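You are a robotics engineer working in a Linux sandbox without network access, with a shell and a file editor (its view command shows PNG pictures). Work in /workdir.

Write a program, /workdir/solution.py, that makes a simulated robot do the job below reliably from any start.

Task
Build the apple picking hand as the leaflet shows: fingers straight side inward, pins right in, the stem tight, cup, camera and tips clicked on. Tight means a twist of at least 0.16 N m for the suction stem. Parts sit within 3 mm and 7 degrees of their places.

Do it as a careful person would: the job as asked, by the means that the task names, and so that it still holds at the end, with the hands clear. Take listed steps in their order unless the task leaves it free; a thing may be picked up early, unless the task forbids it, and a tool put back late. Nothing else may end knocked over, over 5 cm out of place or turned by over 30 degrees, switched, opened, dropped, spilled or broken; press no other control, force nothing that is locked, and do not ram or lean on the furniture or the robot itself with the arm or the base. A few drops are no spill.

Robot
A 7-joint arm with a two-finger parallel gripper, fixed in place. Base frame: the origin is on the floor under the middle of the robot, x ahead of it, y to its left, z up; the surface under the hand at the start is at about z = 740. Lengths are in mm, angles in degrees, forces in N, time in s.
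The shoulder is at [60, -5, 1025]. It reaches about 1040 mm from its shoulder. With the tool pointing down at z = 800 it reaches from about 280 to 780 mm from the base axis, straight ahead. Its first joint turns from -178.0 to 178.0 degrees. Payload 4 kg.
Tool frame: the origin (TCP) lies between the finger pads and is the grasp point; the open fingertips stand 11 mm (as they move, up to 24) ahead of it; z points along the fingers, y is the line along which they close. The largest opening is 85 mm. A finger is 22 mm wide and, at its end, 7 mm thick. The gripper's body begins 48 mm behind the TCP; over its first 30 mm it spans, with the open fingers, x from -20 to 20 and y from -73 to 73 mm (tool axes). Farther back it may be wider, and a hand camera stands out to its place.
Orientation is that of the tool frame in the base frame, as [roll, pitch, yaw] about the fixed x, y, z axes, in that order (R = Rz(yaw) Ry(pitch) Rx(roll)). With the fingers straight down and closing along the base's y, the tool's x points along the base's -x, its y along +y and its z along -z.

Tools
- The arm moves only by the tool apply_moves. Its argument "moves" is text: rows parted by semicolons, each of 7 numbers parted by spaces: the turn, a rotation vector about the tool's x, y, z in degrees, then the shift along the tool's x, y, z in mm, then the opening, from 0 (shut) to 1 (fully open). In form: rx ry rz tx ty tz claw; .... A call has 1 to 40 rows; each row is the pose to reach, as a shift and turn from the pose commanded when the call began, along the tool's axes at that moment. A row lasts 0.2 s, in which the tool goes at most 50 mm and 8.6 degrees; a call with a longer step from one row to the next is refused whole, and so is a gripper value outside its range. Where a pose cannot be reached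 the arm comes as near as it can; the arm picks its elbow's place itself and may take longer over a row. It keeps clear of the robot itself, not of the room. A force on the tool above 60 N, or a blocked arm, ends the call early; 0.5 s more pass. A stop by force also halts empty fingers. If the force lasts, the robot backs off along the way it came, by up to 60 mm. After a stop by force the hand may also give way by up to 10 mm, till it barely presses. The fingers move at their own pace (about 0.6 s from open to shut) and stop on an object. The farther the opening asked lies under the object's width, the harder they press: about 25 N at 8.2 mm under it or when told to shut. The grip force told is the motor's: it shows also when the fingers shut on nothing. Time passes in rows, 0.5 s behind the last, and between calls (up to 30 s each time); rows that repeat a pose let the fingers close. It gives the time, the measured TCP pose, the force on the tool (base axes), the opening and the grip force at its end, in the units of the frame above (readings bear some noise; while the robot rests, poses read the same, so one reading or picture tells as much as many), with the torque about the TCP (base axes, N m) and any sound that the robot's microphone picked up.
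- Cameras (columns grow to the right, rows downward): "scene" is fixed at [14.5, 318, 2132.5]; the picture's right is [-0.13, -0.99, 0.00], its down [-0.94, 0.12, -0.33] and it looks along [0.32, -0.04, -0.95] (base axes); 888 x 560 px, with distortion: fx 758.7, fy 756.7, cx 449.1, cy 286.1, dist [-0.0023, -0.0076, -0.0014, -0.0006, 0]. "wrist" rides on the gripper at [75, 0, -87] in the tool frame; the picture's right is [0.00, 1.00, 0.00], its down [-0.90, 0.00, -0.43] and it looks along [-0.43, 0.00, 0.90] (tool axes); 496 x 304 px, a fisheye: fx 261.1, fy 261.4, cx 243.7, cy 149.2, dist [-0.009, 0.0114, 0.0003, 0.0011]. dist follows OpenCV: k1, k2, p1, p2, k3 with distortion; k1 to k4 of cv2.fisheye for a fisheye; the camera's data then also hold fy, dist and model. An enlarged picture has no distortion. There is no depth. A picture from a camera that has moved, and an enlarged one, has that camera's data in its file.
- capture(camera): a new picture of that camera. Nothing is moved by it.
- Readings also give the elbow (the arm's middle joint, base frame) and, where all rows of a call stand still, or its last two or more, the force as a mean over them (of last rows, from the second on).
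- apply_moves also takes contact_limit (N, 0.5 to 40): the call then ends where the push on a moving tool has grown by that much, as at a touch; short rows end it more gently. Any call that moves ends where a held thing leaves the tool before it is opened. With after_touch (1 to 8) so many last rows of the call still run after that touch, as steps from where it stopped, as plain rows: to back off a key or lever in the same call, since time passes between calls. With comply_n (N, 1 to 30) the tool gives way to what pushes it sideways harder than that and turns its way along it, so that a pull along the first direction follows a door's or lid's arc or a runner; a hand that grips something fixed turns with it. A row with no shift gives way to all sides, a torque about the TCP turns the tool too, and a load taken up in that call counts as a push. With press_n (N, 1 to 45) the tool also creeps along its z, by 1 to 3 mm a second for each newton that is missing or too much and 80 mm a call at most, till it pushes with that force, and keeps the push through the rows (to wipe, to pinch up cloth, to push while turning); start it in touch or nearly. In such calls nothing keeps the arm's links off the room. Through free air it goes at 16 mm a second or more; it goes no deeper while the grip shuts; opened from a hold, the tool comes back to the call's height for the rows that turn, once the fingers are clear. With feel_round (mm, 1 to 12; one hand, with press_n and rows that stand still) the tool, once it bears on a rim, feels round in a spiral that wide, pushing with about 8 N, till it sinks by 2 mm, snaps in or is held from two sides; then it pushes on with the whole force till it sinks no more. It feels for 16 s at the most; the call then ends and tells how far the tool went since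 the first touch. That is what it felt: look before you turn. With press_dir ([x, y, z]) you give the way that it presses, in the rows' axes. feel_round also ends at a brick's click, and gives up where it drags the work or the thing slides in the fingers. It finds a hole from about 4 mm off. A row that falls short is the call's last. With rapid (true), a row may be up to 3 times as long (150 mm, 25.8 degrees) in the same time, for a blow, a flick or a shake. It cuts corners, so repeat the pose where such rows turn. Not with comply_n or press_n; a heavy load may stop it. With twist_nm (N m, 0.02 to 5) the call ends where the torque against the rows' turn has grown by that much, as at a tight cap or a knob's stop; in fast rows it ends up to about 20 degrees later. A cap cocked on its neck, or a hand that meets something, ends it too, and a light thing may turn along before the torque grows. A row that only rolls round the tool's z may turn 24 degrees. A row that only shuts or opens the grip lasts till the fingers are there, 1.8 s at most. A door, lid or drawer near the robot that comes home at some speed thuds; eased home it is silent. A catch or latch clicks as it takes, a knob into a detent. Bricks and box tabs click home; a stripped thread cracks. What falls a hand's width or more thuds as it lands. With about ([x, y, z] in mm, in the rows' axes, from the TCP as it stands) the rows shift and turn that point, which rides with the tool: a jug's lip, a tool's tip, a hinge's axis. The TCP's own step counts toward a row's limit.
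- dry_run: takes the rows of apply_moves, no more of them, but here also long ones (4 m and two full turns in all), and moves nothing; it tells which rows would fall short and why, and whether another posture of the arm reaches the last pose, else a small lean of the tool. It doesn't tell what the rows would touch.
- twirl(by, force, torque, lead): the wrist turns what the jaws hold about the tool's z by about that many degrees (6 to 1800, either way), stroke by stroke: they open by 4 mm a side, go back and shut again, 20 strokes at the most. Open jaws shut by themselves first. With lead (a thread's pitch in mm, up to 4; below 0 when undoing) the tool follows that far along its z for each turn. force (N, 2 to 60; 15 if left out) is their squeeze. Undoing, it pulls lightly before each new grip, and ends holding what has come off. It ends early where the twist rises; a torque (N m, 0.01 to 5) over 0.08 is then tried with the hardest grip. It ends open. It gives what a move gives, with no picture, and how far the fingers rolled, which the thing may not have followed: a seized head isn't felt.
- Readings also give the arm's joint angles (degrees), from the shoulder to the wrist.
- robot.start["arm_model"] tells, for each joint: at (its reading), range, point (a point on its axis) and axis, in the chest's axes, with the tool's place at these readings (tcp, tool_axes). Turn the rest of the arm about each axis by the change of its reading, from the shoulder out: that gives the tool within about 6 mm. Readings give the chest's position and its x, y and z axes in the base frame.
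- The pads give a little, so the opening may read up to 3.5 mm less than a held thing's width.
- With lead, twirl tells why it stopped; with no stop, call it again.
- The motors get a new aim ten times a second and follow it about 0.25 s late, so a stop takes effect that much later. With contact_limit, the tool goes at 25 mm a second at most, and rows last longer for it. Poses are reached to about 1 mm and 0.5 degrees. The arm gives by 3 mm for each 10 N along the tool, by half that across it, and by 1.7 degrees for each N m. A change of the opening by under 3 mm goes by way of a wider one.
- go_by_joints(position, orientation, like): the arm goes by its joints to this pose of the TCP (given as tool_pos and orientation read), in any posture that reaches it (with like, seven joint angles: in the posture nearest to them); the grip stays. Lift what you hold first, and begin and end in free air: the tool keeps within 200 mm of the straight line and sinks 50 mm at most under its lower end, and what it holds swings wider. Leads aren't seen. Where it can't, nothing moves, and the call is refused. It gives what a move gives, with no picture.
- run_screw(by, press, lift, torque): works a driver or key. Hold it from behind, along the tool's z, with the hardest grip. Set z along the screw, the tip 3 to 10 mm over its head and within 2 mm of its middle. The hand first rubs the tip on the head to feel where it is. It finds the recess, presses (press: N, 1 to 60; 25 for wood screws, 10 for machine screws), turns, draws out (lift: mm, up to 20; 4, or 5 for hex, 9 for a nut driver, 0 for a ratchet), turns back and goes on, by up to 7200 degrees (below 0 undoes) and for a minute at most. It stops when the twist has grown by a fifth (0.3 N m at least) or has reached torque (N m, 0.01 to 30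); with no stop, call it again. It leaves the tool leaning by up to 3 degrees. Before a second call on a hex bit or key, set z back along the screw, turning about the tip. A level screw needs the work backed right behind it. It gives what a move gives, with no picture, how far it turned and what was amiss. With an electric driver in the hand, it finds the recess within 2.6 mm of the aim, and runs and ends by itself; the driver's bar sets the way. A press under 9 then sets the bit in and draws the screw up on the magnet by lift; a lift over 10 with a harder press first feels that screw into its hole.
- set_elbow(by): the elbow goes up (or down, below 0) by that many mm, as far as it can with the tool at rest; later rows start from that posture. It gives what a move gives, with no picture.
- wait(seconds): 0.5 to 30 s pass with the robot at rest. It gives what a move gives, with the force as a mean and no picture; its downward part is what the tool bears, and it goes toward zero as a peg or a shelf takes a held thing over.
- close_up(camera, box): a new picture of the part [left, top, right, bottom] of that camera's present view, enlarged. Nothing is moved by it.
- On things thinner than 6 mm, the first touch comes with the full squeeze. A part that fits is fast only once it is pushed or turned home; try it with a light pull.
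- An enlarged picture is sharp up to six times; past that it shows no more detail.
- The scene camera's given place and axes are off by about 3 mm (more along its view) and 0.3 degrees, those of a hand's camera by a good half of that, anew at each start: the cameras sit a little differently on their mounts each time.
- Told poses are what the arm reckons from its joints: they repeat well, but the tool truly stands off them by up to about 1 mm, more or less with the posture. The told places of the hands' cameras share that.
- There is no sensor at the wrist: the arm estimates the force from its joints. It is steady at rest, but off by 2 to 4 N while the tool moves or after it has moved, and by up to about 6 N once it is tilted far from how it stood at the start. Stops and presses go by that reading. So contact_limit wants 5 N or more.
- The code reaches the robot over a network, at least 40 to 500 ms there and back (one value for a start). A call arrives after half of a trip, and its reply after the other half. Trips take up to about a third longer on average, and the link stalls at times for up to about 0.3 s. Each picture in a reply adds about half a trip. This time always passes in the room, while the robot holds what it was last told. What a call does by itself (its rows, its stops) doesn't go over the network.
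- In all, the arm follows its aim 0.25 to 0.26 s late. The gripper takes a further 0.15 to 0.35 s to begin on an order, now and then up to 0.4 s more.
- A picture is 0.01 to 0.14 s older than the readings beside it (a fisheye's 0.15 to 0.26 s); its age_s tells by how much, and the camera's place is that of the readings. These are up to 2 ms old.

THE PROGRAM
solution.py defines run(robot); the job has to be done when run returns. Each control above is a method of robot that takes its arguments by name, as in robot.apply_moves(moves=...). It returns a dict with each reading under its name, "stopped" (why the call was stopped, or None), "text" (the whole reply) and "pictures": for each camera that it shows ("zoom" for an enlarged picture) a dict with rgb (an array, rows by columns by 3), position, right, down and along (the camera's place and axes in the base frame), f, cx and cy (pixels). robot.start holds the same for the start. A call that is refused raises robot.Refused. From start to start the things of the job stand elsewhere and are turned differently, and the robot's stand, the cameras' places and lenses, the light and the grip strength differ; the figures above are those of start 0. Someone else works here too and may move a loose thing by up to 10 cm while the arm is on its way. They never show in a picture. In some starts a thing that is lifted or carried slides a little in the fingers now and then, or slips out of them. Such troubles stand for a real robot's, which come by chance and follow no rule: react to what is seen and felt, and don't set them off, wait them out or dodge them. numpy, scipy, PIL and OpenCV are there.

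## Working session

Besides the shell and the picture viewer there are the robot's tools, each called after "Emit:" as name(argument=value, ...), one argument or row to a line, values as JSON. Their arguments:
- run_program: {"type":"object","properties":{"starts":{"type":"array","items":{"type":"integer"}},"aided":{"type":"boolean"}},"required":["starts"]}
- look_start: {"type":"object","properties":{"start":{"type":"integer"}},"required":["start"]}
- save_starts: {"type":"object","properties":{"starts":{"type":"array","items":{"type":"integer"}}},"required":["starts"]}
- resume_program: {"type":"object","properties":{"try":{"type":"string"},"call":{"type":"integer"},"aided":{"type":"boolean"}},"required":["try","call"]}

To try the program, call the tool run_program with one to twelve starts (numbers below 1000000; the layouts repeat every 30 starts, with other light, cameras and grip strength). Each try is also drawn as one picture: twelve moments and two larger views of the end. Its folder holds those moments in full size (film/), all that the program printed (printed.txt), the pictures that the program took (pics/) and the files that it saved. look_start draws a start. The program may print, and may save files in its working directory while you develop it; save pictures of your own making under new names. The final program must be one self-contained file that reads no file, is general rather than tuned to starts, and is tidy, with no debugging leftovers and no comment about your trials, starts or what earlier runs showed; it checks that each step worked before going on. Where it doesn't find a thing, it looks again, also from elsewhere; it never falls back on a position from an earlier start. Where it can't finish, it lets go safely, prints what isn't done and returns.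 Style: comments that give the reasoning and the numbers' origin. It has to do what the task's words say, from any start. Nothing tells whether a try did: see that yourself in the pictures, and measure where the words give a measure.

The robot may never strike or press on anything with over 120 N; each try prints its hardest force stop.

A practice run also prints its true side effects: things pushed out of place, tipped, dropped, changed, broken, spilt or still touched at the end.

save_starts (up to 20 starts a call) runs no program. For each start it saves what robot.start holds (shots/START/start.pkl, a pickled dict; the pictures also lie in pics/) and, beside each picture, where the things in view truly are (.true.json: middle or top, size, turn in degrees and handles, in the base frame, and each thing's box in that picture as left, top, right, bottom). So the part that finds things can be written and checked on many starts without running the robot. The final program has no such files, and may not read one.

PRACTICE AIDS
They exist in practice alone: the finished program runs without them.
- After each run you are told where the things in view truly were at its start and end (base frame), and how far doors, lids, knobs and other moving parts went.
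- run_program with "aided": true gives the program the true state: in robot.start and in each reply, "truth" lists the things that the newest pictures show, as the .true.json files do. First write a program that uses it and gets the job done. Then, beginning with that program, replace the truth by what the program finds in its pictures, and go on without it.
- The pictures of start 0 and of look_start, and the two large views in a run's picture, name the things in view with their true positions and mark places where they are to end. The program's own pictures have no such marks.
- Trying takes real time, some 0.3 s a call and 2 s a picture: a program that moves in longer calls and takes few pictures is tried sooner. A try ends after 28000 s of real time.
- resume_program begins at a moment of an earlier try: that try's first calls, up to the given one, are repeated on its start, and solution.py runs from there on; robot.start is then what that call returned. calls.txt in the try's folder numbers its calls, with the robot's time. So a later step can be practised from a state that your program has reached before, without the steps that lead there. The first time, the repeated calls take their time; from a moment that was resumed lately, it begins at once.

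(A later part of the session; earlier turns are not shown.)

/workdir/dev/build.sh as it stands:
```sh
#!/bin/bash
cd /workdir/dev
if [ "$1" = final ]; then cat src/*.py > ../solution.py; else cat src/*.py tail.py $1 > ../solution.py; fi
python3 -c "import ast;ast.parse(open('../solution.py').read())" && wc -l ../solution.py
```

```bash
cd /workdir/dev; sed -n 291,570p src/70_task.py; cat tail.py
```

```text
        kind, tool = self.kind, self.arm.pose
        taken, pads = Body(kind.shape, tool @ self.grasp.hold), tool @ shift(Z * (fingertip(self.grasp.width) - 8))
        others = [thing for thing in self.world.things if thing.seat is not None]

        def fitted(pose, play, start=None):
            return Body(kind.shape, view.fit(Body(kind.shape, pose), others, play, pads, start, swell=2))

        def merit(body):
            """From 0 to 2. Of two fits that look alike, the one with less slip is the likelier."""
            length, angle = apart(pads, body.pose @ inverse(taken.pose) @ pads)
            return sum(view.match(body, others, kind.hue, way) for way in (None, tool[:3, 0])) - (length + angle) / 70

        # A freer fit may wander along the line of sight unnoticed, so it bears a handicap.
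        part, play = fitted(taken.pose, (0.4, 0.3, 0.3, 0.7, 1.5, 0.7)), (2, 0.3, 3, 1.5, 15, 0.7)
        if view.match(part, others, kind.hue, tool[:3, 0]) < 0.8:
            handicaps = {part: 0}
            for angle, reach in itertools.product(range(-30, 31, 3), (1.6, 14)):
                # A tapered part may lie flat on either pad, which leans it by 2 degrees.
                poses = [pads @ turn((lean, angle, 0)) @ inverse(pads) @ taken.pose for lean in (0, -2, 2)]
                start = view.sweep(kind.shape, poses, grid(reach, 0.8, tool[:3, 0], tool[:3, 2]), others, kind.hue)
                handicaps[fitted(taken.pose, play, start)] = 0.08
                handicaps[fitted(start, play)] = 0.1 if self.wary else 0.28
            part = max(handicaps, key=lambda body: merit(body) - handicaps[body])
        self.grasp = self.grasp._replace(hold=inverse(tool) @ part.pose)
        return part

    # ---- putting it in ----

    def sight_fingers(self, view):
        """A finger can lean by a degree or two in its socket."""
        for seat in FINGER.seats:
            finger = self.world.seated(seat)
            if finger and len(view.edges(finger, self.world.besides(finger)).points) > 100:
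                finger.pose = view.fit(finger, self.world.besides(finger), (0.2, 0.2, 0.1, 0.7, 0.7, 0.7),
                                       finger.pose @ shift(10 * Z), swell=2)

    def line_up(self):
        """Bring the held part before its berth, judging both by the same picture."""
        visit = self.planner.put(self.kind, self.grasp, self.goal)
        back = 60 if self.kind is FINGER else 10        # any lower, and the cup would hide a finger's foot
        for _ in range(4):
            hold, tool = self.grasp.hold, visit.tool
            self.travel(within_reach(shift(visit.exit[-1] + back * unit(visit.exit[-1])) @ tool))
            self.check_grip()
            view = self.arm.hand_view(WIDE if self.kind is PIN else NEAR)
            view.screens.append(self.sight_held(view))
            self.world.sight_palm(view)
            if self.kind is TIP:
                self.sight_fingers(view)
            visit = self.planner.put(self.kind, self.grasp, self.goal)
            length, angle = apart(tool, visit.tool)
            if length < 8 and angle < 3 and apart(hold, self.grasp.hold)[0] < 1.5:
                break
        self.travel(shift(visit.exit[-1]) @ visit.tool)
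        return visit

    def insert(self, visit):
        """Slide the held part into its seat or slot. Gives how far it then stands proud, by the arm's pose."""
        arm, kind, axis = self.arm, self.kind, unit(visit.exit[0])
        depth = kind.depth if visit.berth.seat is not None else visit.berth.host.kind.depth
        # The stem goes no farther than the start of its thread.
        home = shift(axis * (6 if kind is STEM else 0)) @ visit.tool
        arm.go(shift(axis * (depth + 2)) @ visit.tool, step=4, contact_limit=TOUCH + 2)
        arm.sounds.clear()
        arm.follow(between(arm.aim, home, 2.5), contact_limit=TOUCH)
        self.check_grip()
        # A part that is held by its very end would spring out under the full force; a shove can follow.
        force = 5 if kind is STEM or visit.berth.seat is None else PRESS if self.grasp.cost < 3 else TOUCH
        proud = (arm.press(-axis, force) - home)[:3, 3] @ axis
        if proud > 3 and not self.clicked():
            proud = (arm.press(-axis, max(force, 9), feel_round=3) - home)[:3, 3] @ axis
        return 0.0 if self.clicked() else proud

    def clicked(self):
        return any('snap' in sound or 'click' in sound for sound in self.arm.sounds)

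    def let_go(self, opening):
        self.arm.grip(opening)
        self.grasp = None
        self.arm.go(self.arm.aim @ shift(-STAND_OFF * Z), step=12)

    def put(self):
        """Put the held part into a seat, or else down where it can be taken better."""
        arm, kind = self.arm, self.kind
        visit = self.line_up()
        berth = visit.berth
        with self.venture():
            if berth.host is None:
                for offset in reversed(visit.exit[:-1]):
                    arm.go(shift(offset) @ visit.tool, step=6)
                if arm.follow(between(arm.aim, visit.tool, 3), contact_limit=TOUCH):
                    arm.follow([arm.pose])
            elif self.insert(visit) > 4:
                raise Trouble(f'the {kind.name} did not go in')
        self.let_go(visit.opening)
        part = Thing(kind, berth.pose, berth.pose[2, 3] - self.world.table, berth.host)
        if berth.host is None:
            part.height -= part.heights.min() - self.world.table
        part.seat, part.score, part.fast = berth.seat, 1.0, berth.seat is not None and kind is not STEM and self.clicked()
        self.world.things.append(part)

    # ---- making sure ----

    def vantages(self, part):
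        """Tool poses from which to look at a seated part, each from a new side, the best first.

        A good one shows its outer end, and from enough to the side to tell how far out that is.
        """
        world, here, axis = self.world, self.arm.pose, part.pose[:3, 2]
        end = place(part.pose, ring(4, part.shape.corners[:, 2].max() - 3, sides=8))
        tools = [within_reach(upright_tool(end.mean(axis=0) + 30 * axis + Z * up, roll))
                 for up in (40, 90, 140) for roll in range(-135, 136, 45)]
        tools = [here] + [tool for tool in tools if self.planner.clear(hand_bodies(tool, self.arm.width), world.things, 10)]

        def eye(tool):
            return (tool @ self.arm.mount)[:3, 3]

        def cost(tool):
            hidden = np.any([other.hides(end, eye(tool), grow=0) for other in world.besides(part)], axis=0)
            return 2 * hidden.mean() + (angle_between(eye(tool) - end[0], axis) < 16) + sum(apart(here, tool)) / 500

        while tools:
            best = min(tools, key=cost)
            yield best
            tools = [tool for tool in tools if np.linalg.norm((eye(tool) - eye(best))[:2]) > 50]

    def inspect(self, part):
        """Measure a part at its seat. Gives how far it stands proud, and how far it leans."""
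        kind, others = part.kind, self.world.besides(part)
        aside = 1.5 if kind in (FILTER, TIP) else 0.15      # its play across the seat
        for tool in itertools.islice(self.vantages(part), 3):
            if tool is not self.arm.pose:
                self.travel(tool)
            view = self.arm.hand_view(NEAR)
            self.world.sight_palm(view)
            home = Body(kind.shape, self.planner.seat_pose(kind, part.seat))
            across, abreast, axis = home.pose[:3, :3].T
            fits = []
            for outs in (np.arange(-1, 2, 0.7), np.arange(2, kind.depth + 1, 0.7)):
                start = view.sweep(kind.shape, [shift(axis * out) @ home.pose for out in outs],
                                   grid(1.6, 0.4, across, abreast), others, kind.hue)
                fits.append(view.fit(home, others, (aside, aside, 5, 1.5, 1.5, 1.5), home.pose, start, swell=2))
            scores = [np.mean([view.match(Body(kind.shape, pose), others, hue) for hue in (None, kind.hue)]) for pose in fits]
            if max(scores) > 0.45:
                part.pose = fits[np.argmax(scores)]
                return (part.pose - home.pose)[:3, 3] @ axis, angle_between(part.pose[:3, 2], axis)
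        self.world.things.remove(part)
        raise Trouble(f'the {kind.name} is not on its seat')

    def reach_for(self, part, grasps):
        """Bring the hand to its stand-off at a seated part, for the first of these grasps that has room."""
        berth = self.planner.berth_of(part)
        for margin, grasp in itertools.product(MARGINS, grasps):
            visit = self.planner.visit(part.kind, grasp, self.planner.options(part.kind, grasp, [berth]),
                                       self.world.besides(part), margin)
            if visit:
                self.arm.grip(visit.opening if grasp.width else 0)
                self.travel(visit.tool @ shift(-STAND_OFF * Z))
                self.arm.go(visit.tool, step=5, contact_limit=TOUCH + 2)
                return visit
        raise Trouble(f'the hand has no room at the {part.kind.name}')

    def shove(self, part):
        """Push a part home with the shut fingers: their ends for most, their side for a pin."""
        top, axis, end = part.shape.corners[:, 2].max() + 4, part.pose[:3, 2], fingertip(0)
        if part.kind is PIN:
            holds = [frame(Y, side * X, (-side * (11 + top), 0, end - 7)) for side in (1, -1)]
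        else:
            holds = [frame(Y, -Z, (0, 0, end + top))]
        visit = self.reach_for(part, [Grasp(hold, 0, 0) for hold in holds])
        self.arm.follow(between(self.arm.aim, shift(-axis * (part.kind.depth + 4)) @ visit.tool, 2.5),
                        contact_limit=TOUCH)
        self.arm.press(-axis, SHOVE)
        # After so hard a push the aim can lie 10 mm deeper than reckoned.
        self.arm.go(shift(12 * axis) @ visit.tool, step=6)
        self.arm.go(self.arm.aim @ shift(-STAND_OFF * Z))
        self.arm.grip(40)

    def screw(self, stem, way):
        """Turn the stem down (way 1) until the twist reaches TIGHT, or off again (-1). True if it is tight."""
        arm = self.arm
        seat = self.planner.seat_pose(STEM, stem.seat)
        stem.pose = shift(Z * (stem.pose - seat)[2, 3]) @ seat
        visit = self.reach_for(stem, grasps_of(STEM)[:1])
        arm.grip(0)
        arm.press(-Z, 5)
        for _ in range(2):      # the thread has four turns
            stopped = arm.call('twirl', by=1080 * way, force=15, torque=TIGHT if way > 0 else 2 * TIGHT,
                               lead=PITCH * way)['stopped']
            if stopped:
                break
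        arm.aim, arm.opening = arm.pose, arm.width
        self.let_go(visit.opening)
        return way > 0 and bool(stopped) and 'torque' in stopped

    def secure(self, part):
        """Check that a part is home, and see to it if it isn't."""
        kind = part.kind
        for last in (False, False, True):
            proud, lean = self.inspect(part)
            # A picture from above tells a finger's height only to 4 mm; its pin is the better gauge.
            allowed = 4.5 if kind is FINGER else 2.8 if part.fast or last else HOME
            if (part.fast or kind in (FILTER, FINGER, PIN)) and lean < ASKEW and proud < allowed:
                part.pose, part.checked, self.wary = part.pose @ shift(-proud * Z), True, False
                return
            if last:
                break
            if kind is STEM:
                part.fast = self.screw(part, 1)
            else:
                with contextlib.suppress(Trouble):
                    self.shove(part)
                    part.fast = kind is not PIN       # at home under twice the force of a click
        if kind is PIN:
            raise Failure(f'a pin sticks {proud:.1f} mm short of home')
        if kind is STEM:
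            self.screw(part, -1)
        self.world.things.remove(part)
        raise Trouble(f'the {kind.name} stands {proud:.1f} mm proud and leans by {lean:.0f} degrees')

    def fit_all(self, kind):
        """Fill the seats of this kind, always taking the step that the state of things calls for."""
        misses = 0
        for _ in range(20 + 15 * len(kind.seats)):      # three steps a part if all goes well
            unchecked = [part for part in self.world.things if part.seat is not None and not part.checked]
            try:
                self.check_grip()
                if self.grasp:
                    self.goal = None if misses > 2 else self.goal       # a new grasp may do better
                    misses += 1
                    self.put()
                elif unchecked:
                    self.secure(unchecked[0])
                elif self.planner.free_seats(kind):
                    part, misses = self.locate(kind), 0
                    if part.seat is None:
                        self.take(part)
                else:
                    return
            except Trouble as trouble:
                print(f'Trying again, since {trouble}.')
                self.wary = True
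        raise Failure(f'the {kind.name} could not be fitted')

    def build(self):
        self.survey()
        for kind in PARTS:
            self.fit_all(kind)
            self.done.append(kind)

    def withdraw(self):
        """Put down what is still in the hand, and take the hand clear."""
        with contextlib.suppress(Trouble):
            self.check_grip()
            if self.grasp:
                self.goal = None
                self.put()
        with contextlib.suppress(Trouble):
            if self.grasp:      # with no better place, it is set on whatever is under it
                down = shift(Z * (self.world.table + 20 - self.arm.pose[2, 3])) @ self.arm.aim
                self.arm.follow(between(self.arm.aim, down, 5), contact_limit=TOUCH)
                self.let_go(self.grasp.width + 8)
            self.hover(self.arm.pose[:3, 3], 280)


def run(robot):
    builder = Builder(robot)
    try:
        builder.build()
        print('The hand is built.')
    except (Trouble, Failure) as reason:
        print(f'Gave up, since {reason}. Not done:', ', '.join(kind.name for kind in PARTS if kind not in builder.done))
    builder.withdraw()


# ---- dev harness ----
import pickle as _pk, time as _time, traceback as _tb
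np.set_printoptions(suppress=True, linewidth=200, precision=2)
def _pv(T): return np.r_[T[:3,3], turn_of(T)].round(2)
_B = []; _MAX = 1500
def LOG(*a):
    with open('log.txt', 'a') as f: print(*a, file=f)
def _bare(r):
    d = dict(r); d['pictures'] = {c: {a: b for a, b in p.items() if a != 'rgb'} for c, p in (r.get('pictures') or {}).items()}
    return d
_K = {k.name: k for k in (*PARTS, PALM, LEAFLET, HOLDER, FINGER_RACK, PIN_RACK)}
def _snap(b):
    w = b.world
    def ix(t): return next((n for n, o in enumerate(w.things) if o is t), None)
    def sx(k, seat): return next((n for n, o in enumerate(k.seats) if o is seat), None)
    return dict(things=[(t.kind.name, t.pose, t.height, ix(t.host), sx(t.kind, t.seat), t.score, t.scale) for t in w.things], flags=[(t.tumbled, t.fast, t.checked) for t in w.things], ups=[t.up for t in w.things],
                w={a: getattr(w, a) for a in ('table', 'vacated', 'anchor')}, err=b.scene_error,
                arm={a: getattr(b.arm, a) for a in ('mount', 'aim', 'opening', 'tare', 'pose', 'width', 'joints', 'elbow', 'force')},
                kind=b.kind and b.kind.name, grasp=b.grasp and tuple(b.grasp), goal=b.goal and b.kind and sx(b.kind, b.goal.seat))
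def _restore(b, d):
    w = b.world; w.__dict__.update(d['w']); b.arm.__dict__.update(d['arm']); b.scene_error = d['err']
    w.things = [Thing(_K[t[0]], t[1], t[2]) for t in d['things']]
    for t, (_, _, _, host, seat, t.score, t.scale) in zip(w.things, d['things']):
        t.host = None if host is None else w.things[host]; t.seat = None if seat is None else t.kind.seats[seat]
    for n, t in enumerate(w.things): t.tumbled, t.fast, t.checked = d['flags'][n] if 'flags' in d else (False, t.seat is not None, t.seat is not None)
    for t, up in zip(w.things, d.get('ups', ())): t.up = up
    b.kind = d['kind'] and _K[d['kind']]; b.grasp = d['grasp'] and Grasp(*d['grasp'])
    if b.grasp and d['goal'] is not None: b.goal = b.planner.seat_berth(b.kind, b.kind.seats[d['goal']])
class _Rec:
    def __init__(s, robot):
        s._r = robot; s.start = robot.start; s.Refused = robot.Refused; s.n = 0; s.t = 0
        s.f = None if type(robot).__name__ == 'Replay' else open('rec.pkl', 'wb')
        s.dump(('start', {}, _bare(robot.start)))
    def dump(s, x):
        if s.f: _pk.dump(x, s.f); s.f.flush()
    def __getattr__(s, name):
        def call(**k):
            s.n += 1
            if s.n > _MAX: raise SystemError('too many calls')
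            try: r = getattr(s._r, name)(**k)
            except s.Refused as e:
                s.dump((name, k, str(e))); LOG(s.n, 'REFUSED', name, e); raise
            s.dump((name, {a: b for a, b in k.items() if a != 'moves'}, _bare(r), _snap(_B[0]) if name == 'close_up' else None))
            if 'time_s' not in r:
                LOG(' ', s.n, name, k); return r
            s.t = r['time_s']
            kk = {a: (b.count(';') + 1 if a == 'moves' else b) for a, b in k.items() if a not in ('press_dir', 'position', 'orientation', 'like')}
            LOG(' ', s.n, name[:5], kk, 't', r['time_s'], r['tool_pos'], 'F', r['ft_force'], 'w', '%s/%.0f' % (r['grip_width'], r['finger_force']), 'q', np.round(r['joint angles']).astype(int), r.get('heard') or '', r.get('fingers rolled') or '', r['stopped'] or '')
            return r
        return call
def _draw(view, bodies, name):
    im = view.rgb.copy(); sc = view.screens
    for b in bodies:
        view.screens = [s for s in sc if s is not b]
        e = view.edges(b, [o for o in bodies if o is not b], 2000); p = np.round(e.pixels).astype(int)
        im[p[:, 1], p[:, 0]] = (0, 255, 0) if getattr(b, 'score', 1) >= SURE else (255, 0, 255)
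    view.screens = sc
    cv2.imwrite('v%03d_%s.jpg' % (_B[0].arm.robot.n, name), im[..., ::-1], [cv2.IMWRITE_JPEG_QUALITY, 92])
_LOGF = 'log.txt'
def _wrap(cls, name, after):
    f = getattr(cls, name)
    def g(self, *a, **k):
        pre = getattr(self, 'grasp', None)
        r = f(self, *a, **k); after(self, r, pre, *a); return r
    setattr(cls, name, g)
_wrap(Builder, '__init__', lambda s, r, p, *a: _B.insert(0, s))
def _upd(s, r, p, view):
    LOG('UPDATE', ' '.join('%s:%.2f%s' % (t.kind.name[-4:], t.score, '' if t.upright or t.host else 'L') for t in s.things if t.view is view), '| n', len(s.things)); _draw(view, s.things, 'look')
_wrap(World, 'update', _upd)
_wrap(World, 'sight_palm', lambda s, r, p, v: LOG('PALM', r, _pv(s.palm.pose), 'seen %.2f match %.2f' % (v.edges(s.palm, s.besides(s.palm)).share_seen, v.match(s.palm, s.besides(s.palm)))))
_ref = World.refine
def _refine(s, view, thing, others, reach=10, **k):
    r = _ref(s, view, thing, others, reach, **k)
    if reach > 30: LOG('DRAW', _pv(inverse(thing.pose) @ r.pose)[[0, 1, 5]], '%.2f' % r.score)
    return r
World.refine = _refine
_wrap(Arm, 'calibrate_camera', lambda s, r, p: LOG('CALIB', r, _pv(s.mount)))
_wrap(Arm, 'hand_view', lambda s, r, p, *a: setattr(s, 'last_view', r))
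def _tl(T): return 'tilt %d roll %d' % (angle_between(T[:3, 2], -Z), roll_of(T))
_wrap(Planner, 'plan', lambda s, r, p, part: r and LOG('PLAN', part.kind.name, _pv(r.part.pose), _tl(r.visit.tool), 'cost %.1f %.1f' % (r.grasp.cost, r.visit.cost), 'open', r.visit.opening, 'hold', _pv(r.grasp.hold), 'to', r.goal.host and r.goal.host.kind.name))
_wrap(Planner, 'rake', lambda s, r, p, part: LOG('RAKE', part.kind.name, part.middle.round(), _tl(r[0]), r[1].round()))
def _held(s, r, p, view):
    pads = shift(Z * (fingertip(p.width) - 8))
    LOG('HELD', s.kind.name, 'moved', _pv(inverse(pads) @ s.grasp.hold @ inverse(p.hold) @ pads), 'foot', (s.grasp.hold - p.hold)[:3, 3], 'match %.2f' % view.match(r, []))
_wrap(Builder, 'sight_held', _held)
def _put(s, r, p, kind, grasp, goal):
    LOG('PUT', kind.name, _tl(r.tool), 'at', _pv(r.tool)[:3], 'open', r.opening, r.berth.host and r.berth.host.kind.name)
    v = s.arm.last_view
    if len(v.screens) > 1 and not hasattr(v, 'drawn'): v.drawn = 1; _draw(v, s.world.things + v.screens[1:], 'held')
_wrap(Planner, 'put', _put)
_wrap(Builder, 'insert', lambda s, r, p, v: LOG('INSERT', s.kind.name, np.round(r, 2), s.arm.sounds))
_insp = Builder.inspect
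def _inspect(s, part, *a, **k):
    r = None
    try: r = _insp(s, part, *a, **k); return r
    finally:
        v = s.arm.last_view
        LOG('INSPECT', part.kind.name, r and np.round(r, 2), 'match %.2f' % v.match(part, s.world.besides(part))); _draw(v, s.world.besides(part) + [part], 'insp')
Builder.inspect = _inspect
def _tum(s, r, p, views, kind, spot):
    LOG('TUMBLED', kind.name, np.round(spot), r and ('%.2f' % r.score, np.round(r.middle, 1), 'axis', r.pose[:3, 2], 'low %.1f' % (r.heights.min() - s.table), r.seat is not None))
    for n, v in enumerate(views): _draw(v, s.things, 'tum%d' % n)
_wrap(World, 'find_tumbled', _tum)
_print = print
def print(*a, file=None):
    if file: return _print(*a, file=file)
    _print('[%d]' % _B[0].arm.robot.n, *a); LOG('SAY', *a)
_run = run
def run(robot):
    t = _time.time(); r = _Rec(robot)
    try: _run(r)
    except Exception: LOG(_tb.format_exc()); raise
    print('calls', r.n, 'sim', r.t, 'real', round(_time.time() - t))
```

```bash
cd /workdir/dev; ./build.sh
```

```text
2194 ../solution.py
```

Emit:
run_program(
  starts=[16,74,131,134,180,152,185,45,47,79,106,127],
)

```text
start 16: the program ran to its end; ended at 720 s after 340 calls; force stops 0; side effects: none; picture: runs/023_start16/film.png
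truly, at the start (base frame, mm): picker finger middle [647.0, 319.0, 805.0], turned -103.0 degrees; locking pin middle [662.0, -152.0, 774.0], turned -88.0 degrees; picker finger middle [636.0, 270.0, 805.0], turned -103.0 degrees; locking pin middle [663.0, -202.0, 774.0], turned -88.0 degrees; picker finger middle [625.0, 221.0, 805.0], turned -103.0 degrees; locking pin middle [665.0, -252.0, 774.0], turned -88.0 degrees; air filter middle [424.0, -338.0, 753.0], turned 176.0 degrees; finger tip middle [606.0, 89.0, 752.0], turned -5.0 degrees; finger tip middle [435.0, 169.0, 752.0], turned -168.0 degrees; finger tip middle [562.0, 139.0, 752.0], turned 3.0 degrees; suction stem middle [591.0, -106.0, 758.0], turned -172.0 degrees; suction cup middle [575.0, -233.0, 759.0], turned 16.0 degrees; camera module middle [698.0, -28.0, 757.0], turned -140.0 degrees; finger holder middle [638.0, 277.0, 754.0], turned -103.0 degrees; leaflet middle [862.0, 53.0, 873.0], turned -95.0 degrees
truly, at the end (base frame, mm): picker finger middle [620.0, 45.0, 845.0], turned -120.0 degrees; locking pin middle [547.0, 11.0, 802.0], turned -91.0 degrees; picker finger middle [548.0, 10.0, 845.0], turned -180.0 degrees; locking pin middle [626.0, -36.0, 802.0], turned 29.0 degrees; picker finger middle [626.0, -35.0, 845.0], turned -60.0 degrees; locking pin middle [626.0, 56.0, 802.0], turned 150.0 degrees; finger tip middle [554.0, 10.0, 899.0], turned -5.0 degrees; finger tip middle [623.0, 50.0, 899.0], turned -175.0 degrees; finger tip middle [623.0, -29.0, 899.0], turned 3.0 degrees; suction stem middle [600.0, 10.0, 835.0], turned -164.0 degrees; suction cup middle [600.0, 10.0, 861.0], turned 17.0 degrees; camera module middle [645.0, 10.0, 811.0], turned -90.0 degrees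; leaflet middle [862.0, 53.0, 873.0], turned -95.0 degrees; finger holder middle [637.0, 277.0, 754.0], turned -103.0 degrees; pin holder middle [659.0, -202.0, 762.0], turned -88.0 degrees
[275] Trying again, since the finger tip is no longer where it was.
[338] The hand is built.
[340] calls 340 sim 720.0 real 651

start 74: the program ran to its end; ended at 632 s after 297 calls; force stops 0; side effects: none; picture: runs/023_start74/film.png
truly, at the start (base frame, mm): picker finger middle [697.0, 412.0, 805.0], turned -99.0 degrees; locking pin middle [595.0, 4.0, 774.0], turned -68.0 degrees; picker finger middle [689.0, 363.0, 805.0], turned -99.0 degrees; locking pin middle [613.0, -42.0, 774.0], turned -68.0 degrees; picker finger middle [681.0, 313.0, 805.0], turned -99.0 degrees; locking pin middle [632.0, -89.0, 774.0], turned -68.0 degrees; air filter middle [692.0, 36.0, 753.0], turned 173.0 degrees; finger tip middle [425.0, 219.0, 752.0], turned -6.0 degrees; finger tip middle [441.0, 271.0, 752.0], turned 7.0 degrees; finger tip middle [415.0, 322.0, 752.0], turned 63.0 degrees; suction stem middle [481.0, -25.0, 758.0], turned 29.0 degrees; suction cup middle [482.0, -116.0, 759.0], turned 130.0 degrees; camera module middle [705.0, -33.0, 757.0], turned 106.0 degrees
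truly, at the end (base frame, mm): picker finger middle [626.0, 155.0, 845.0], turned 62.0 degrees; locking pin middle [547.0, 110.0, 802.0], turned -90.0 degrees; picker finger middle [547.0, 110.0, 845.0], turned -180.0 degrees; picker finger middle [626.0, 64.0, 845.0], turned -60.0 degrees; locking pin middle [627.0, 156.0, 802.0], turned 150.0 degrees; finger tip middle [554.0, 110.0, 899.0], turned -6.0 degrees; finger tip middle [623.0, 70.0, 899.0], turned 6.0 degrees; finger tip middle [623.0, 150.0, 899.0], turned 65.0 degrees; suction stem middle [600.0, 110.0, 835.0], turned 36.0 degrees; suction cup middle [600.0, 110.0, 861.0], turned 130.0 degrees; camera module middle [645.0, 110.0, 811.0], turned 90.0 degrees; pin holder middle [608.0, -44.0, 762.0], turned -68.0 degrees; leaflet middle [915.0, 130.0, 873.0], turned -90.0 degrees; finger holder middle [691.0, 369.0, 754.0], turned -99.0 degrees
[295] The hand is built.
[297] calls 297 sim 632.0 real 588

start 131: the program ran to its end; ended at 786 s after 340 calls; force stops 0; side effects: none; picture: runs/023_start131/film.png
truly, at the start (base frame, mm): picker finger middle [626.0, 495.0, 805.0], turned -76.0 degrees; locking pin middle [643.0, 61.0, 774.0], turned -92.0 degrees; picker finger middle [638.0, 447.0, 805.0], turned -76.0 degrees; locking pin middle [642.0, 11.0, 774.0], turned -92.0 degrees; picker finger middle [650.0, 398.0, 805.0], turned -76.0 degrees; locking pin middle [640.0, -39.0, 774.0], turned -92.0 degrees; air filter middle [650.0, 123.0, 753.0], turned 68.0 degrees; finger tip middle [556.0, 133.0, 752.0], turned -77.0 degrees; finger tip middle [633.0, 325.0, 752.0], turned -3.0 degrees; finger tip middle [406.0, 342.0, 752.0], turned -124.0 degrees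; suction stem middle [464.0, 109.0, 758.0], turned 176.0 degrees; suction cup middle [529.0, -49.0, 759.0], turned -86.0 degrees; camera module middle [486.0, 54.0, 757.0], turned 1.0 degrees; camera holder middle [600.0, -120.0, 752.0], turned -90.0 degrees; pin holder middle [637.0, 11.0, 762.0], turned -92.0 degrees
truly, at the end (base frame, mm): picker finger middle [548.0, 210.0, 845.0], turned -180.0 degrees; locking pin middle [627.0, 256.0, 802.0], turned 150.0 degrees; picker finger middle [626.0, 256.0, 845.0], turned 61.0 degrees; locking pin middle [547.0, 210.0, 802.0], turned -90.0 degrees; picker finger middle [626.0, 165.0, 845.0], turned -60.0 degrees; finger tip middle [623.0, 170.0, 899.0], turned -77.0 degrees; finger tip middle [554.0, 210.0, 899.0], turned -3.0 degrees; finger tip middle [623.0, 250.0, 899.0], turned -124.0 degrees; suction stem middle [600.0, 210.0, 835.0], turned 177.0 degrees; suction cup middle [600.0, 210.0, 861.0], turned -83.0 degrees; camera module middle [645.0, 211.0, 811.0], turned 90.0 degrees; leaflet middle [814.0, 182.0, 873.0], turned -85.0 degrees; pin holder middle [637.0, 13.0, 762.0], turned -92.0 degrees; finger holder middle [637.0, 453.0, 754.0], turned -76.0 degrees
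[73] Trying again, since the suction cup is no longer where it was.
[338] The hand is built.
[340] calls 340 sim 785.9 real 675

start 134: the program ran to its end; ended at 728 s after 298 calls; force stops 0; side effects: none; picture: runs/023_start134/film.png
truly, at the start (base frame, mm): picker finger middle [697.0, 412.0, 805.0], turned -99.0 degrees; locking pin middle [595.0, 4.0, 774.0], turned -68.0 degrees; picker finger middle [689.0, 363.0, 805.0], turned -99.0 degrees; locking pin middle [613.0, -42.0, 774.0], turned -68.0 degrees; picker finger middle [681.0, 314.0, 805.0], turned -99.0 degrees; locking pin middle [632.0, -88.0, 774.0], turned -68.0 degrees; air filter middle [692.0, 36.0, 753.0], turned 173.0 degrees; finger tip middle [425.0, 219.0, 752.0], turned -6.0 degrees; finger tip middle [441.0, 271.0, 752.0], turned 7.0 degrees; finger tip middle [415.0, 322.0, 752.0], turned 63.0 degrees; suction stem middle [481.0, -24.0, 758.0], turned 29.0 degrees; suction cup middle [483.0, -116.0, 759.0], turned 130.0 degrees; camera module middle [705.0, -33.0, 757.0], turned 106.0 degrees; pin holder middle [609.0, -44.0, 762.0], turned -68.0 degrees; camera holder middle [600.0, -220.0, 752.0], turned -90.0 degrees
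truly, at the end (base frame, mm): picker finger middle [626.0, 156.0, 845.0], turned 60.0 degrees; locking pin middle [627.0, 64.0, 802.0], turned 30.0 degrees; picker finger middle [547.0, 110.0, 845.0], turned -180.0 degrees; locking pin middle [547.0, 110.0, 802.0], turned -89.0 degrees; picker finger middle [626.0, 65.0, 845.0], turned -60.0 degrees; locking pin middle [626.0, 157.0, 802.0], turned 150.0 degrees; finger tip middle [623.0, 150.0, 899.0], turned -6.0 degrees; finger tip middle [623.0, 70.0, 899.0], turned 7.0 degrees; finger tip middle [554.0, 110.0, 899.0], turned 63.0 degrees; suction stem middle [600.0, 110.0, 835.0], turned 36.0 degrees; suction cup middle [600.0, 110.0, 861.0], turned 131.0 degrees; camera module middle [645.0, 111.0, 811.0], turned 90.0 degrees; pin holder middle [608.0, -44.0, 762.0], turned -68.0 degrees; finger holder middle [690.0, 369.0, 754.0], turned -99.0 degrees; leaflet middle [914.0, 130.0, 873.0], turned -90.0 degrees; camera holder middle [600.0, -220.0, 752.0], turned -90.0 degrees
[296] The hand is built.
[298] calls 298 sim 727.8 real 616

start 180: the program ran to its end; ended at 674 s after 296 calls; force stops 0; side effects: none; picture: runs/023_start180/film.png
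truly, at the start (base frame, mm): picker finger middle [519.0, 498.0, 805.0], turned -92.0 degrees; locking pin middle [586.0, 164.0, 774.0], turned -61.0 degrees; picker finger middle [517.0, 448.0, 805.0], turned -92.0 degrees; locking pin middle [610.0, 120.0, 774.0], turned -61.0 degrees; picker finger middle [515.0, 398.0, 805.0], turned -92.0 degrees; locking pin middle [634.0, 76.0, 774.0], turned -61.0 degrees; air filter middle [492.0, -91.0, 753.0], turned -81.0 degrees; finger tip middle [455.0, 357.0, 752.0], turned 74.0 degrees; finger tip middle [349.0, 472.0, 752.0], turned 50.0 degrees; finger tip middle [444.0, 593.0, 752.0], turned 154.0 degrees; suction stem middle [476.0, 182.0, 758.0], turned 55.0 degrees; suction cup middle [452.0, 13.0, 759.0], turned 34.0 degrees; camera module middle [615.0, -27.0, 757.0], turned 41.0 degrees
truly, at the end (base frame, mm): picker finger middle [576.0, 356.0, 845.0], turned 60.0 degrees; locking pin middle [497.0, 310.0, 802.0], turned -90.0 degrees; picker finger middle [497.0, 310.0, 845.0], turned -180.0 degrees; locking pin middle [577.0, 264.0, 802.0], turned 30.0 degrees; picker finger middle [576.0, 265.0, 845.0], turned -60.0 degrees; locking pin middle [576.0, 357.0, 802.0], turned 152.0 degrees; finger tip middle [504.0, 310.0, 899.0], turned 75.0 degrees; finger tip middle [573.0, 350.0, 899.0], turned 50.0 degrees; finger tip middle [573.0, 270.0, 899.0], turned 155.0 degrees; suction stem middle [550.0, 310.0, 835.0], turned 62.0 degrees; suction cup middle [550.0, 310.0, 861.0], turned 34.0 degrees; camera module middle [595.0, 311.0, 811.0], turned 90.0 degrees; leaflet middle [794.0, 180.0, 873.0], turned -93.0 degrees; pin holder middle [606.0, 118.0, 762.0], turned -61.0 degrees; finger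 holder middle [518.0, 454.0, 754.0], turned -92.0 degrees; camera holder middle [550.0, -20.0, 752.0], turned -90.0 degrees
[294] The hand is built.
[296] calls 296 sim 674.1 real 594

start 152: the program ran to its end; ended at 722 s after 301 calls; force stops 0; side effects: none; picture: runs/023_start152/film.png
truly, at the start (base frame, mm): picker finger middle [602.0, 525.0, 805.0], turned -91.0 degrees; locking pin middle [635.0, 120.0, 774.0], turned -95.0 degrees; picker finger middle [601.0, 475.0, 805.0], turned -91.0 degrees; locking pin middle [631.0, 70.0, 774.0], turned -95.0 degrees; picker finger middle [600.0, 425.0, 805.0], turned -91.0 degrees; locking pin middle [628.0, 20.0, 774.0], turned -95.0 degrees; air filter middle [662.0, 267.0, 753.0], turned 174.0 degrees; finger tip middle [482.0, 255.0, 752.0], turned 5.0 degrees; finger tip middle [424.0, 339.0, 752.0], turned 79.0 degrees; finger tip middle [541.0, 563.0, 752.0], turned -104.0 degrees; suction stem middle [525.0, 131.0, 758.0], turned 95.0 degrees; suction cup middle [376.0, -8.0, 759.0], turned 108.0 degrees; camera module middle [462.0, 75.0, 757.0], turned -109.0 degrees; pin holder middle [627.0, 71.0, 762.0], turned -95.0 degrees; finger holder middle [601.0, 481.0, 754.0], turned -91.0 degrees; leaflet middle [828.0, 317.0, 873.0], turned -87.0 degrees
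truly, at the end (base frame, mm): picker finger middle [626.0, 255.0, 845.0], turned 61.0 degrees; locking pin middle [627.0, 256.0, 802.0], turned 148.0 degrees; picker finger middle [548.0, 210.0, 845.0], turned 180.0 degrees; locking pin middle [627.0, 164.0, 802.0], turned 30.0 degrees; picker finger middle [626.0, 165.0, 845.0], turned -60.0 degrees; locking pin middle [547.0, 210.0, 802.0], turned -90.0 degrees; finger tip middle [623.0, 170.0, 899.0], turned 5.0 degrees; finger tip middle [554.0, 210.0, 899.0], turned 78.0 degrees; finger tip middle [623.0, 250.0, 899.0], turned -103.0 degrees; suction stem middle [600.0, 210.0, 835.0], turned 99.0 degrees; suction cup middle [600.0, 210.0, 861.0], turned 108.0 degrees; camera module middle [645.0, 210.0, 811.0], turned -90.0 degrees; leaflet middle [828.0, 317.0, 873.0], turned -87.0 degrees; pin holder middle [626.0, 70.0, 762.0], turned -95.0 degrees; finger holder middle [601.0, 481.0, 754.0], turned -91.0 degrees
[299] The hand is built.
[301] calls 301 sim 721.8 real 624

start 185: the program ran to its end; ended at 633 s after 300 calls; force stops 0; side effects: none; picture: runs/023_start185/film.png
truly, at the start (base frame, mm): picker finger middle [620.0, 375.0, 805.0], turned -75.0 degrees; locking pin middle [599.0, -28.0, 774.0], turned -67.0 degrees; picker finger middle [633.0, 327.0, 805.0], turned -75.0 degrees; locking pin middle [619.0, -73.0, 774.0], turned -67.0 degrees; picker finger middle [646.0, 278.0, 805.0], turned -75.0 degrees; locking pin middle [639.0, -119.0, 774.0], turned -67.0 degrees; air filter middle [469.0, 12.0, 753.0], turned 55.0 degrees; finger tip middle [519.0, 8.0, 752.0], turned 39.0 degrees; finger tip middle [546.0, 196.0, 752.0], turned -19.0 degrees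; finger tip middle [513.0, 322.0, 752.0], turned 172.0 degrees; suction stem middle [358.0, 59.0, 758.0], turned 23.0 degrees; suction cup middle [443.0, -91.0, 759.0], turned -119.0 degrees; camera module middle [441.0, 84.0, 757.0], turned 105.0 degrees; finger holder middle [631.0, 333.0, 754.0], turned -75.0 degrees
truly, at the end (base frame, mm): picker finger middle [576.0, 156.0, 845.0], turned 60.0 degrees; locking pin middle [497.0, 110.0, 802.0], turned -90.0 degrees; picker finger middle [497.0, 110.0, 845.0], turned 180.0 degrees; locking pin middle [576.0, 64.0, 802.0], turned 30.0 degrees; picker finger middle [576.0, 65.0, 845.0], turned -60.0 degrees; locking pin middle [576.0, 157.0, 802.0], turned 150.0 degrees; finger tip middle [573.0, 150.0, 899.0], turned 39.0 degrees; finger tip middle [504.0, 110.0, 899.0], turned -20.0 degrees; finger tip middle [573.0, 70.0, 899.0], turned 171.0 degrees; suction stem middle [550.0, 110.0, 835.0], turned 24.0 degrees; suction cup middle [550.0, 110.0, 861.0], turned -119.0 degrees; camera module middle [595.0, 111.0, 811.0], turned -90.0 degrees; pin holder middle [615.0, -75.0, 762.0], turned -66.0 degrees; leaflet middle [819.0, 110.0, 873.0], turned -89.0 degrees; finger holder middle [631.0, 333.0, 754.0], turned -76.0 degrees; camera holder middle [550.0, -220.0, 752.0], turned -90.0 degrees
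[298] The hand is built.
[300] calls 300 sim 632.6 real 574

start 45: the program ran to its end; ended at 1264 s after 572 calls; force stops 3, the hardest at 81 N; side effects: picker pin holder tipped; picture: runs/023_start45/film.png
truly, at the start (base frame, mm): picker finger middle [578.0, 467.0, 805.0], turned -92.0 degrees; locking pin middle [580.0, 118.0, 774.0], turned -89.0 degrees; picker finger middle [576.0, 417.0, 805.0], turned -92.0 degrees; locking pin middle [581.0, 68.0, 774.0], turned -89.0 degrees; picker finger middle [574.0, 367.0, 805.0], turned -92.0 degrees; locking pin middle [582.0, 18.0, 774.0], turned -89.0 degrees; air filter middle [375.0, 62.0, 753.0], turned -172.0 degrees; finger tip middle [501.0, 382.0, 752.0], turned 10.0 degrees; finger tip middle [359.0, 368.0, 752.0], turned -75.0 degrees; finger tip middle [508.0, 525.0, 752.0], turned 44.0 degrees; suction stem middle [452.0, 231.0, 758.0], turned 7.0 degrees; suction cup middle [476.0, 45.0, 759.0], turned 178.0 degrees; camera module middle [628.0, -175.0, 757.0], turned 180.0 degrees; pin holder middle [576.0, 68.0, 762.0], turned -89.0 degrees; camera holder middle [550.0, -120.0, 752.0], turned -90.0 degrees
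truly, at the end (base frame, mm): picker finger middle [576.0, 256.0, 845.0], turned 60.0 degrees; locking pin middle [576.0, 164.0, 802.0], turned 22.0 degrees; picker finger middle [498.0, 210.0, 845.0], turned -180.0 degrees; picker finger middle [576.0, 165.0, 845.0], turned -60.0 degrees; finger tip middle [501.0, 382.0, 752.0], turned 10.0 degrees; finger tip middle [359.0, 368.0, 752.0], turned -75.0 degrees; finger tip middle [508.0, 525.0, 752.0], turned 44.0 degrees; suction stem middle [550.0, 210.0, 835.0], turned 0.0 degrees; suction cup middle [550.0, 210.0, 861.0], turned 177.0 degrees; camera module middle [595.0, 211.0, 811.0], turned -90.0 degrees; finger holder middle [577.0, 423.0, 754.0], turned -92.0 degrees
[176] Trying again, since the pin is no longer where it was.
[197] Trying again, since the arm stopped in row 17: the force on the tool passed its limit at 68 N (the readings are from after the stop).
[198] Trying again, since the arm stopped in row 4: the force on the tool passed its limit at 80 N (the readings are from after the stop).
[199] Trying again, since the arm stopped in row 4: the force on the tool passed its limit at 81 N (the readings are from after the stop).
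[200] Trying again, since the arm stopped in row 9: the held thing left the tool.
[201] Trying again, since the pin slipped out of the fingers.
[402] Trying again, since the arm stopped in row 10: the force on the tool changed by as much as was asked.
[571] Gave up, since no pin was found. Not done: pin, finger tip
[572] calls 572 sim 1263.9 real 974

start 47: the program ran to its end; ended at 693 s after 303 calls; force stops 0; side effects: none; picture: runs/023_start47/film.png
truly, at the start (base frame, mm): picker finger middle [653.0, 350.0, 805.0], turned -96.0 degrees; locking pin middle [627.0, 48.0, 774.0], turned -86.0 degrees; picker finger middle [648.0, 300.0, 805.0], turned -96.0 degrees; locking pin middle [631.0, -2.0, 774.0], turned -86.0 degrees; picker finger middle [643.0, 251.0, 805.0], turned -96.0 degrees; locking pin middle [635.0, -52.0, 774.0], turned -86.0 degrees; air filter middle [528.0, 74.0, 753.0], turned 81.0 degrees; finger tip middle [479.0, 259.0, 752.0], turned -111.0 degrees; finger tip middle [558.0, 375.0, 752.0], turned -176.0 degrees; finger tip middle [481.0, 337.0, 752.0], turned 179.0 degrees; suction stem middle [553.0, -28.0, 758.0], turned 48.0 degrees; suction cup middle [482.0, -72.0, 759.0], turned 3.0 degrees; camera module middle [735.0, -139.0, 757.0], turned -94.0 degrees; pin holder middle [626.0, -2.0, 762.0], turned -86.0 degrees
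truly, at the end (base frame, mm): picker finger middle [626.0, 206.0, 845.0], turned 60.0 degrees; locking pin middle [547.0, 161.0, 802.0], turned -90.0 degrees; picker finger middle [547.0, 160.0, 845.0], turned -180.0 degrees; locking pin middle [626.0, 114.0, 802.0], turned 30.0 degrees; picker finger middle [626.0, 115.0, 845.0], turned -60.0 degrees; locking pin middle [626.0, 207.0, 802.0], turned 151.0 degrees; finger tip middle [623.0, 200.0, 899.0], turned -111.0 degrees; finger tip middle [554.0, 160.0, 899.0], turned -175.0 degrees; finger tip middle [623.0, 120.0, 899.0], turned 179.0 degrees; suction stem middle [600.0, 160.0, 835.0], turned 55.0 degrees; suction cup middle [600.0, 160.0, 861.0], turned 3.0 degrees; camera module middle [645.0, 161.0, 811.0], turned -90.0 degrees; pin holder middle [626.0, -2.0, 762.0], turned -86.0 degrees; finger holder middle [648.0, 307.0, 754.0], turned -96.0 degrees; leaflet middle [819.0, 235.0, 873.0], turned -91.0 degrees; camera holder middle [600.0, -170.0, 752.0], turned -90.0 degrees
[301] The hand is built.
[303] calls 303 sim 693.3 real 608

start 79: the program ran to its end; ended at 665 s after 299 calls; force stops 0; side effects: none; picture: runs/023_start79/film.png
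truly, at the start (base frame, mm): picker finger middle [695.0, 335.0, 805.0], turned -97.0 degrees; locking pin middle [671.0, 18.0, 774.0], turned -67.0 degrees; picker finger middle [689.0, 285.0, 805.0], turned -97.0 degrees; locking pin middle [690.0, -28.0, 774.0], turned -67.0 degrees; picker finger middle [682.0, 235.0, 805.0], turned -97.0 degrees; locking pin middle [710.0, -74.0, 774.0], turned -67.0 degrees; air filter middle [547.0, 91.0, 753.0], turned -7.0 degrees; finger tip middle [410.0, 186.0, 752.0], turned -43.0 degrees; finger tip middle [433.0, 272.0, 752.0], turned 20.0 degrees; finger tip middle [642.0, 437.0, 752.0], turned 163.0 degrees; suction stem middle [537.0, 44.0, 758.0], turned -103.0 degrees; suction cup middle [479.0, -170.0, 759.0], turned 0.0 degrees; camera module middle [634.0, -238.0, 757.0], turned 114.0 degrees; camera holder middle [600.0, -170.0, 752.0], turned -90.0 degrees; pin holder middle [686.0, -30.0, 762.0], turned -67.0 degrees
truly, at the end (base frame, mm): picker finger middle [626.0, 205.0, 845.0], turned 61.0 degrees; locking pin middle [626.0, 114.0, 802.0], turned 30.0 degrees; picker finger middle [548.0, 160.0, 845.0], turned 180.0 degrees; locking pin middle [547.0, 160.0, 802.0], turned -90.0 degrees; picker finger middle [626.0, 115.0, 845.0], turned -60.0 degrees; locking pin middle [626.0, 206.0, 802.0], turned 150.0 degrees; finger tip middle [554.0, 160.0, 899.0], turned -44.0 degrees; finger tip middle [623.0, 120.0, 899.0], turned 20.0 degrees; finger tip middle [623.0, 200.0, 899.0], turned 165.0 degrees; suction stem middle [600.0, 160.0, 835.0], turned -96.0 degrees; suction cup middle [600.0, 160.0, 861.0], turned 0.0 degrees; camera module middle [645.0, 160.0, 811.0], turned 90.0 degrees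; finger holder middle [690.0, 291.0, 754.0], turned -98.0 degrees; leaflet middle [879.0, 279.0, 873.0], turned -93.0 degrees; pin holder middle [685.0, -29.0, 762.0], turned -67.0 degrees
[297] The hand is built.
[299] calls 299 sim 664.9 real 580

start 106: the program ran to its end; ended at 807 s after 340 calls; force stops 0; side effects: none; picture: runs/023_start106/film.png
truly, at the start (base frame, mm): picker finger middle [647.0, 319.0, 805.0], turned -103.0 degrees; locking pin middle [661.0, -152.0, 774.0], turned -88.0 degrees; picker finger middle [636.0, 270.0, 805.0], turned -103.0 degrees; locking pin middle [663.0, -202.0, 774.0], turned -88.0 degrees; picker finger middle [625.0, 221.0, 805.0], turned -103.0 degrees; locking pin middle [665.0, -252.0, 774.0], turned -88.0 degrees; air filter middle [424.0, -338.0, 753.0], turned 176.0 degrees; finger tip middle [606.0, 89.0, 752.0], turned -5.0 degrees; finger tip middle [435.0, 169.0, 752.0], turned -168.0 degrees; finger tip middle [562.0, 139.0, 752.0], turned 3.0 degrees; suction stem middle [591.0, -107.0, 758.0], turned -172.0 degrees; suction cup middle [575.0, -234.0, 759.0], turned 16.0 degrees; camera module middle [698.0, -28.0, 757.0], turned -141.0 degrees; finger holder middle [638.0, 276.0, 754.0], turned -103.0 degrees
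truly, at the end (base frame, mm): picker finger middle [626.0, 55.0, 845.0], turned 60.0 degrees; locking pin middle [626.0, -36.0, 802.0], turned 29.0 degrees; picker finger middle [626.0, -35.0, 845.0], turned -60.0 degrees; locking pin middle [547.0, 10.0, 802.0], turned -90.0 degrees; picker finger middle [548.0, 10.0, 845.0], turned 180.0 degrees; locking pin middle [626.0, 56.0, 802.0], turned 150.0 degrees; finger tip middle [623.0, 50.0, 899.0], turned -5.0 degrees; finger tip middle [623.0, -30.0, 899.0], turned -168.0 degrees; finger tip middle [554.0, 10.0, 899.0], turned 2.0 degrees; suction stem middle [600.0, 10.0, 835.0], turned -165.0 degrees; suction cup middle [600.0, 10.0, 861.0], turned 15.0 degrees; camera module middle [645.0, 10.0, 811.0], turned -90.0 degrees; leaflet middle [862.0, 53.0, 873.0], turned -95.0 degrees; finger holder middle [638.0, 276.0, 754.0], turned -102.0 degrees; pin holder middle [658.0, -202.0, 762.0], turned -88.0 degrees
[64] Trying again, since the suction cup is no longer where it was.
[113] Trying again, since the arm stopped in row 14: the held thing left the tool.
[114] Trying again, since the finger slipped out of the fingers.
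[338] The hand is built.
[340] calls 340 sim 807.1 real 722

start 127: the program ran to its end; ended at 2102 s after 973 calls; force stops 0; side effects: none; picture: runs/023_start127/film.png
truly, at the start (base frame, mm): picker finger middle [717.0, 243.0, 805.0], turned -65.0 degrees; locking pin middle [695.0, -102.0, 774.0], turned -84.0 degrees; picker finger middle [738.0, 198.0, 805.0], turned -65.0 degrees; locking pin middle [700.0, -151.0, 774.0], turned -84.0 degrees; picker finger middle [759.0, 153.0, 805.0], turned -65.0 degrees; locking pin middle [706.0, -201.0, 774.0], turned -84.0 degrees; air filter middle [661.0, -18.0, 753.0], turned -83.0 degrees; finger tip middle [570.0, 223.0, 752.0], turned 123.0 degrees; finger tip middle [508.0, 119.0, 752.0], turned -90.0 degrees; finger tip middle [573.0, 150.0, 752.0], turned -47.0 degrees; suction stem middle [738.0, 28.0, 758.0], turned -90.0 degrees; suction cup middle [615.0, -121.0, 759.0], turned -80.0 degrees; camera module middle [549.0, -34.0, 757.0], turned 43.0 degrees; pin holder middle [696.0, -152.0, 762.0], turned -84.0 degrees; camera holder middle [650.0, -270.0, 752.0], turned -90.0 degrees
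truly, at the end (base frame, mm): picker finger middle [676.0, 15.0, 845.0], turned -60.0 degrees; locking pin middle [597.0, 60.0, 802.0], turned -90.0 degrees; picker finger middle [598.0, 60.0, 845.0], turned -180.0 degrees; picker finger middle [677.0, 107.0, 845.0], turned 60.0 degrees; locking pin middle [677.0, 107.0, 802.0], turned 150.0 degrees; finger tip middle [604.0, 60.0, 899.0], turned 124.0 degrees; finger tip middle [673.0, 21.0, 899.0], turned -90.0 degrees; finger tip middle [670.0, 73.0, 802.0], turned -76.0 degrees; suction stem middle [650.0, 60.0, 835.0], turned -84.0 degrees; suction cup middle [650.0, 60.0, 861.0], turned -80.0 degrees; camera module middle [695.0, 60.0, 811.0], turned 90.0 degrees; finger holder middle [735.0, 204.0, 754.0], turned -65.0 degrees; leaflet middle [924.0, 55.0, 873.0], turned -93.0 degrees; pin holder middle [695.0, -152.0, 762.0], turned -84.0 degrees; camera holder middle [650.0, -270.0, 752.0], turned -90.0 degrees
ger tip.
[542] Trying again, since the hand has no room at the finger tip.
[555] Trying again, since the hand has no room at the finger tip.
[569] Trying again, since the hand has no room at the finger tip.
[580] Trying again, since the hand has no room at the finger tip.
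[593] Trying again, since the hand has no room at the finger tip.
[604] Trying again, since the hand has no room at the finger tip.
[617] Trying again, since the hand has no room at the finger tip.
[628] Trying again, since the hand has no room at the finger tip.
[641] Trying again, since the hand has no room at the finger tip.
[652] Trying again, since the hand has no room at the finger tip.
[665] Trying again, since the hand has no room at the finger tip.
[679] Trying again, since the hand has no room at the finger tip.
[690] Trying again, since the hand has no room at the finger tip.
[703] Trying again, since the hand has no room at the finger tip.
[714] Trying again, since the hand has no room at the finger tip.
[727] Trying again, since the hand has no room at the finger tip.
[741] Trying again, since the hand has no room at the finger tip.
[752] Trying again, since the hand has no room at the finger tip.
[765] Trying again, since the hand has no room at the finger tip.
[776] Trying again, since the hand has no room at the finger tip.
[789] Trying again, since the hand has no room at the finger tip.
[800] Trying again, since the hand has no room at the finger tip.
[813] Trying again, since the hand has no room at the finger tip.
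[824] Trying again, since the hand has no room at the finger tip.
[837] Trying again, since the hand has no room at the finger tip.
[851] Trying again, since the hand has no room at the finger tip.
[862] Trying again, since the hand has no room at the finger tip.
[875] Trying again, since the hand has no room at the finger tip.
[889] Trying again, since the hand has no room at the finger tip.
[900] Trying again, since the hand has no room at the finger tip.
[913] Trying again, since the hand has no room at the finger tip.
[924] Trying again, since the hand has no room at the finger tip.
[937] Trying again, since the hand has no room at the finger tip.
[948] Trying again, since the hand has no room at the finger tip.
[961] Trying again, since the hand has no room at the finger tip.
[972] Trying again, since the hand has no room at the finger tip.
[972] Gave up, since the finger tip could not be fitted. Not done: finger tip
[973] calls 973 sim 2102.0 real 1790
```

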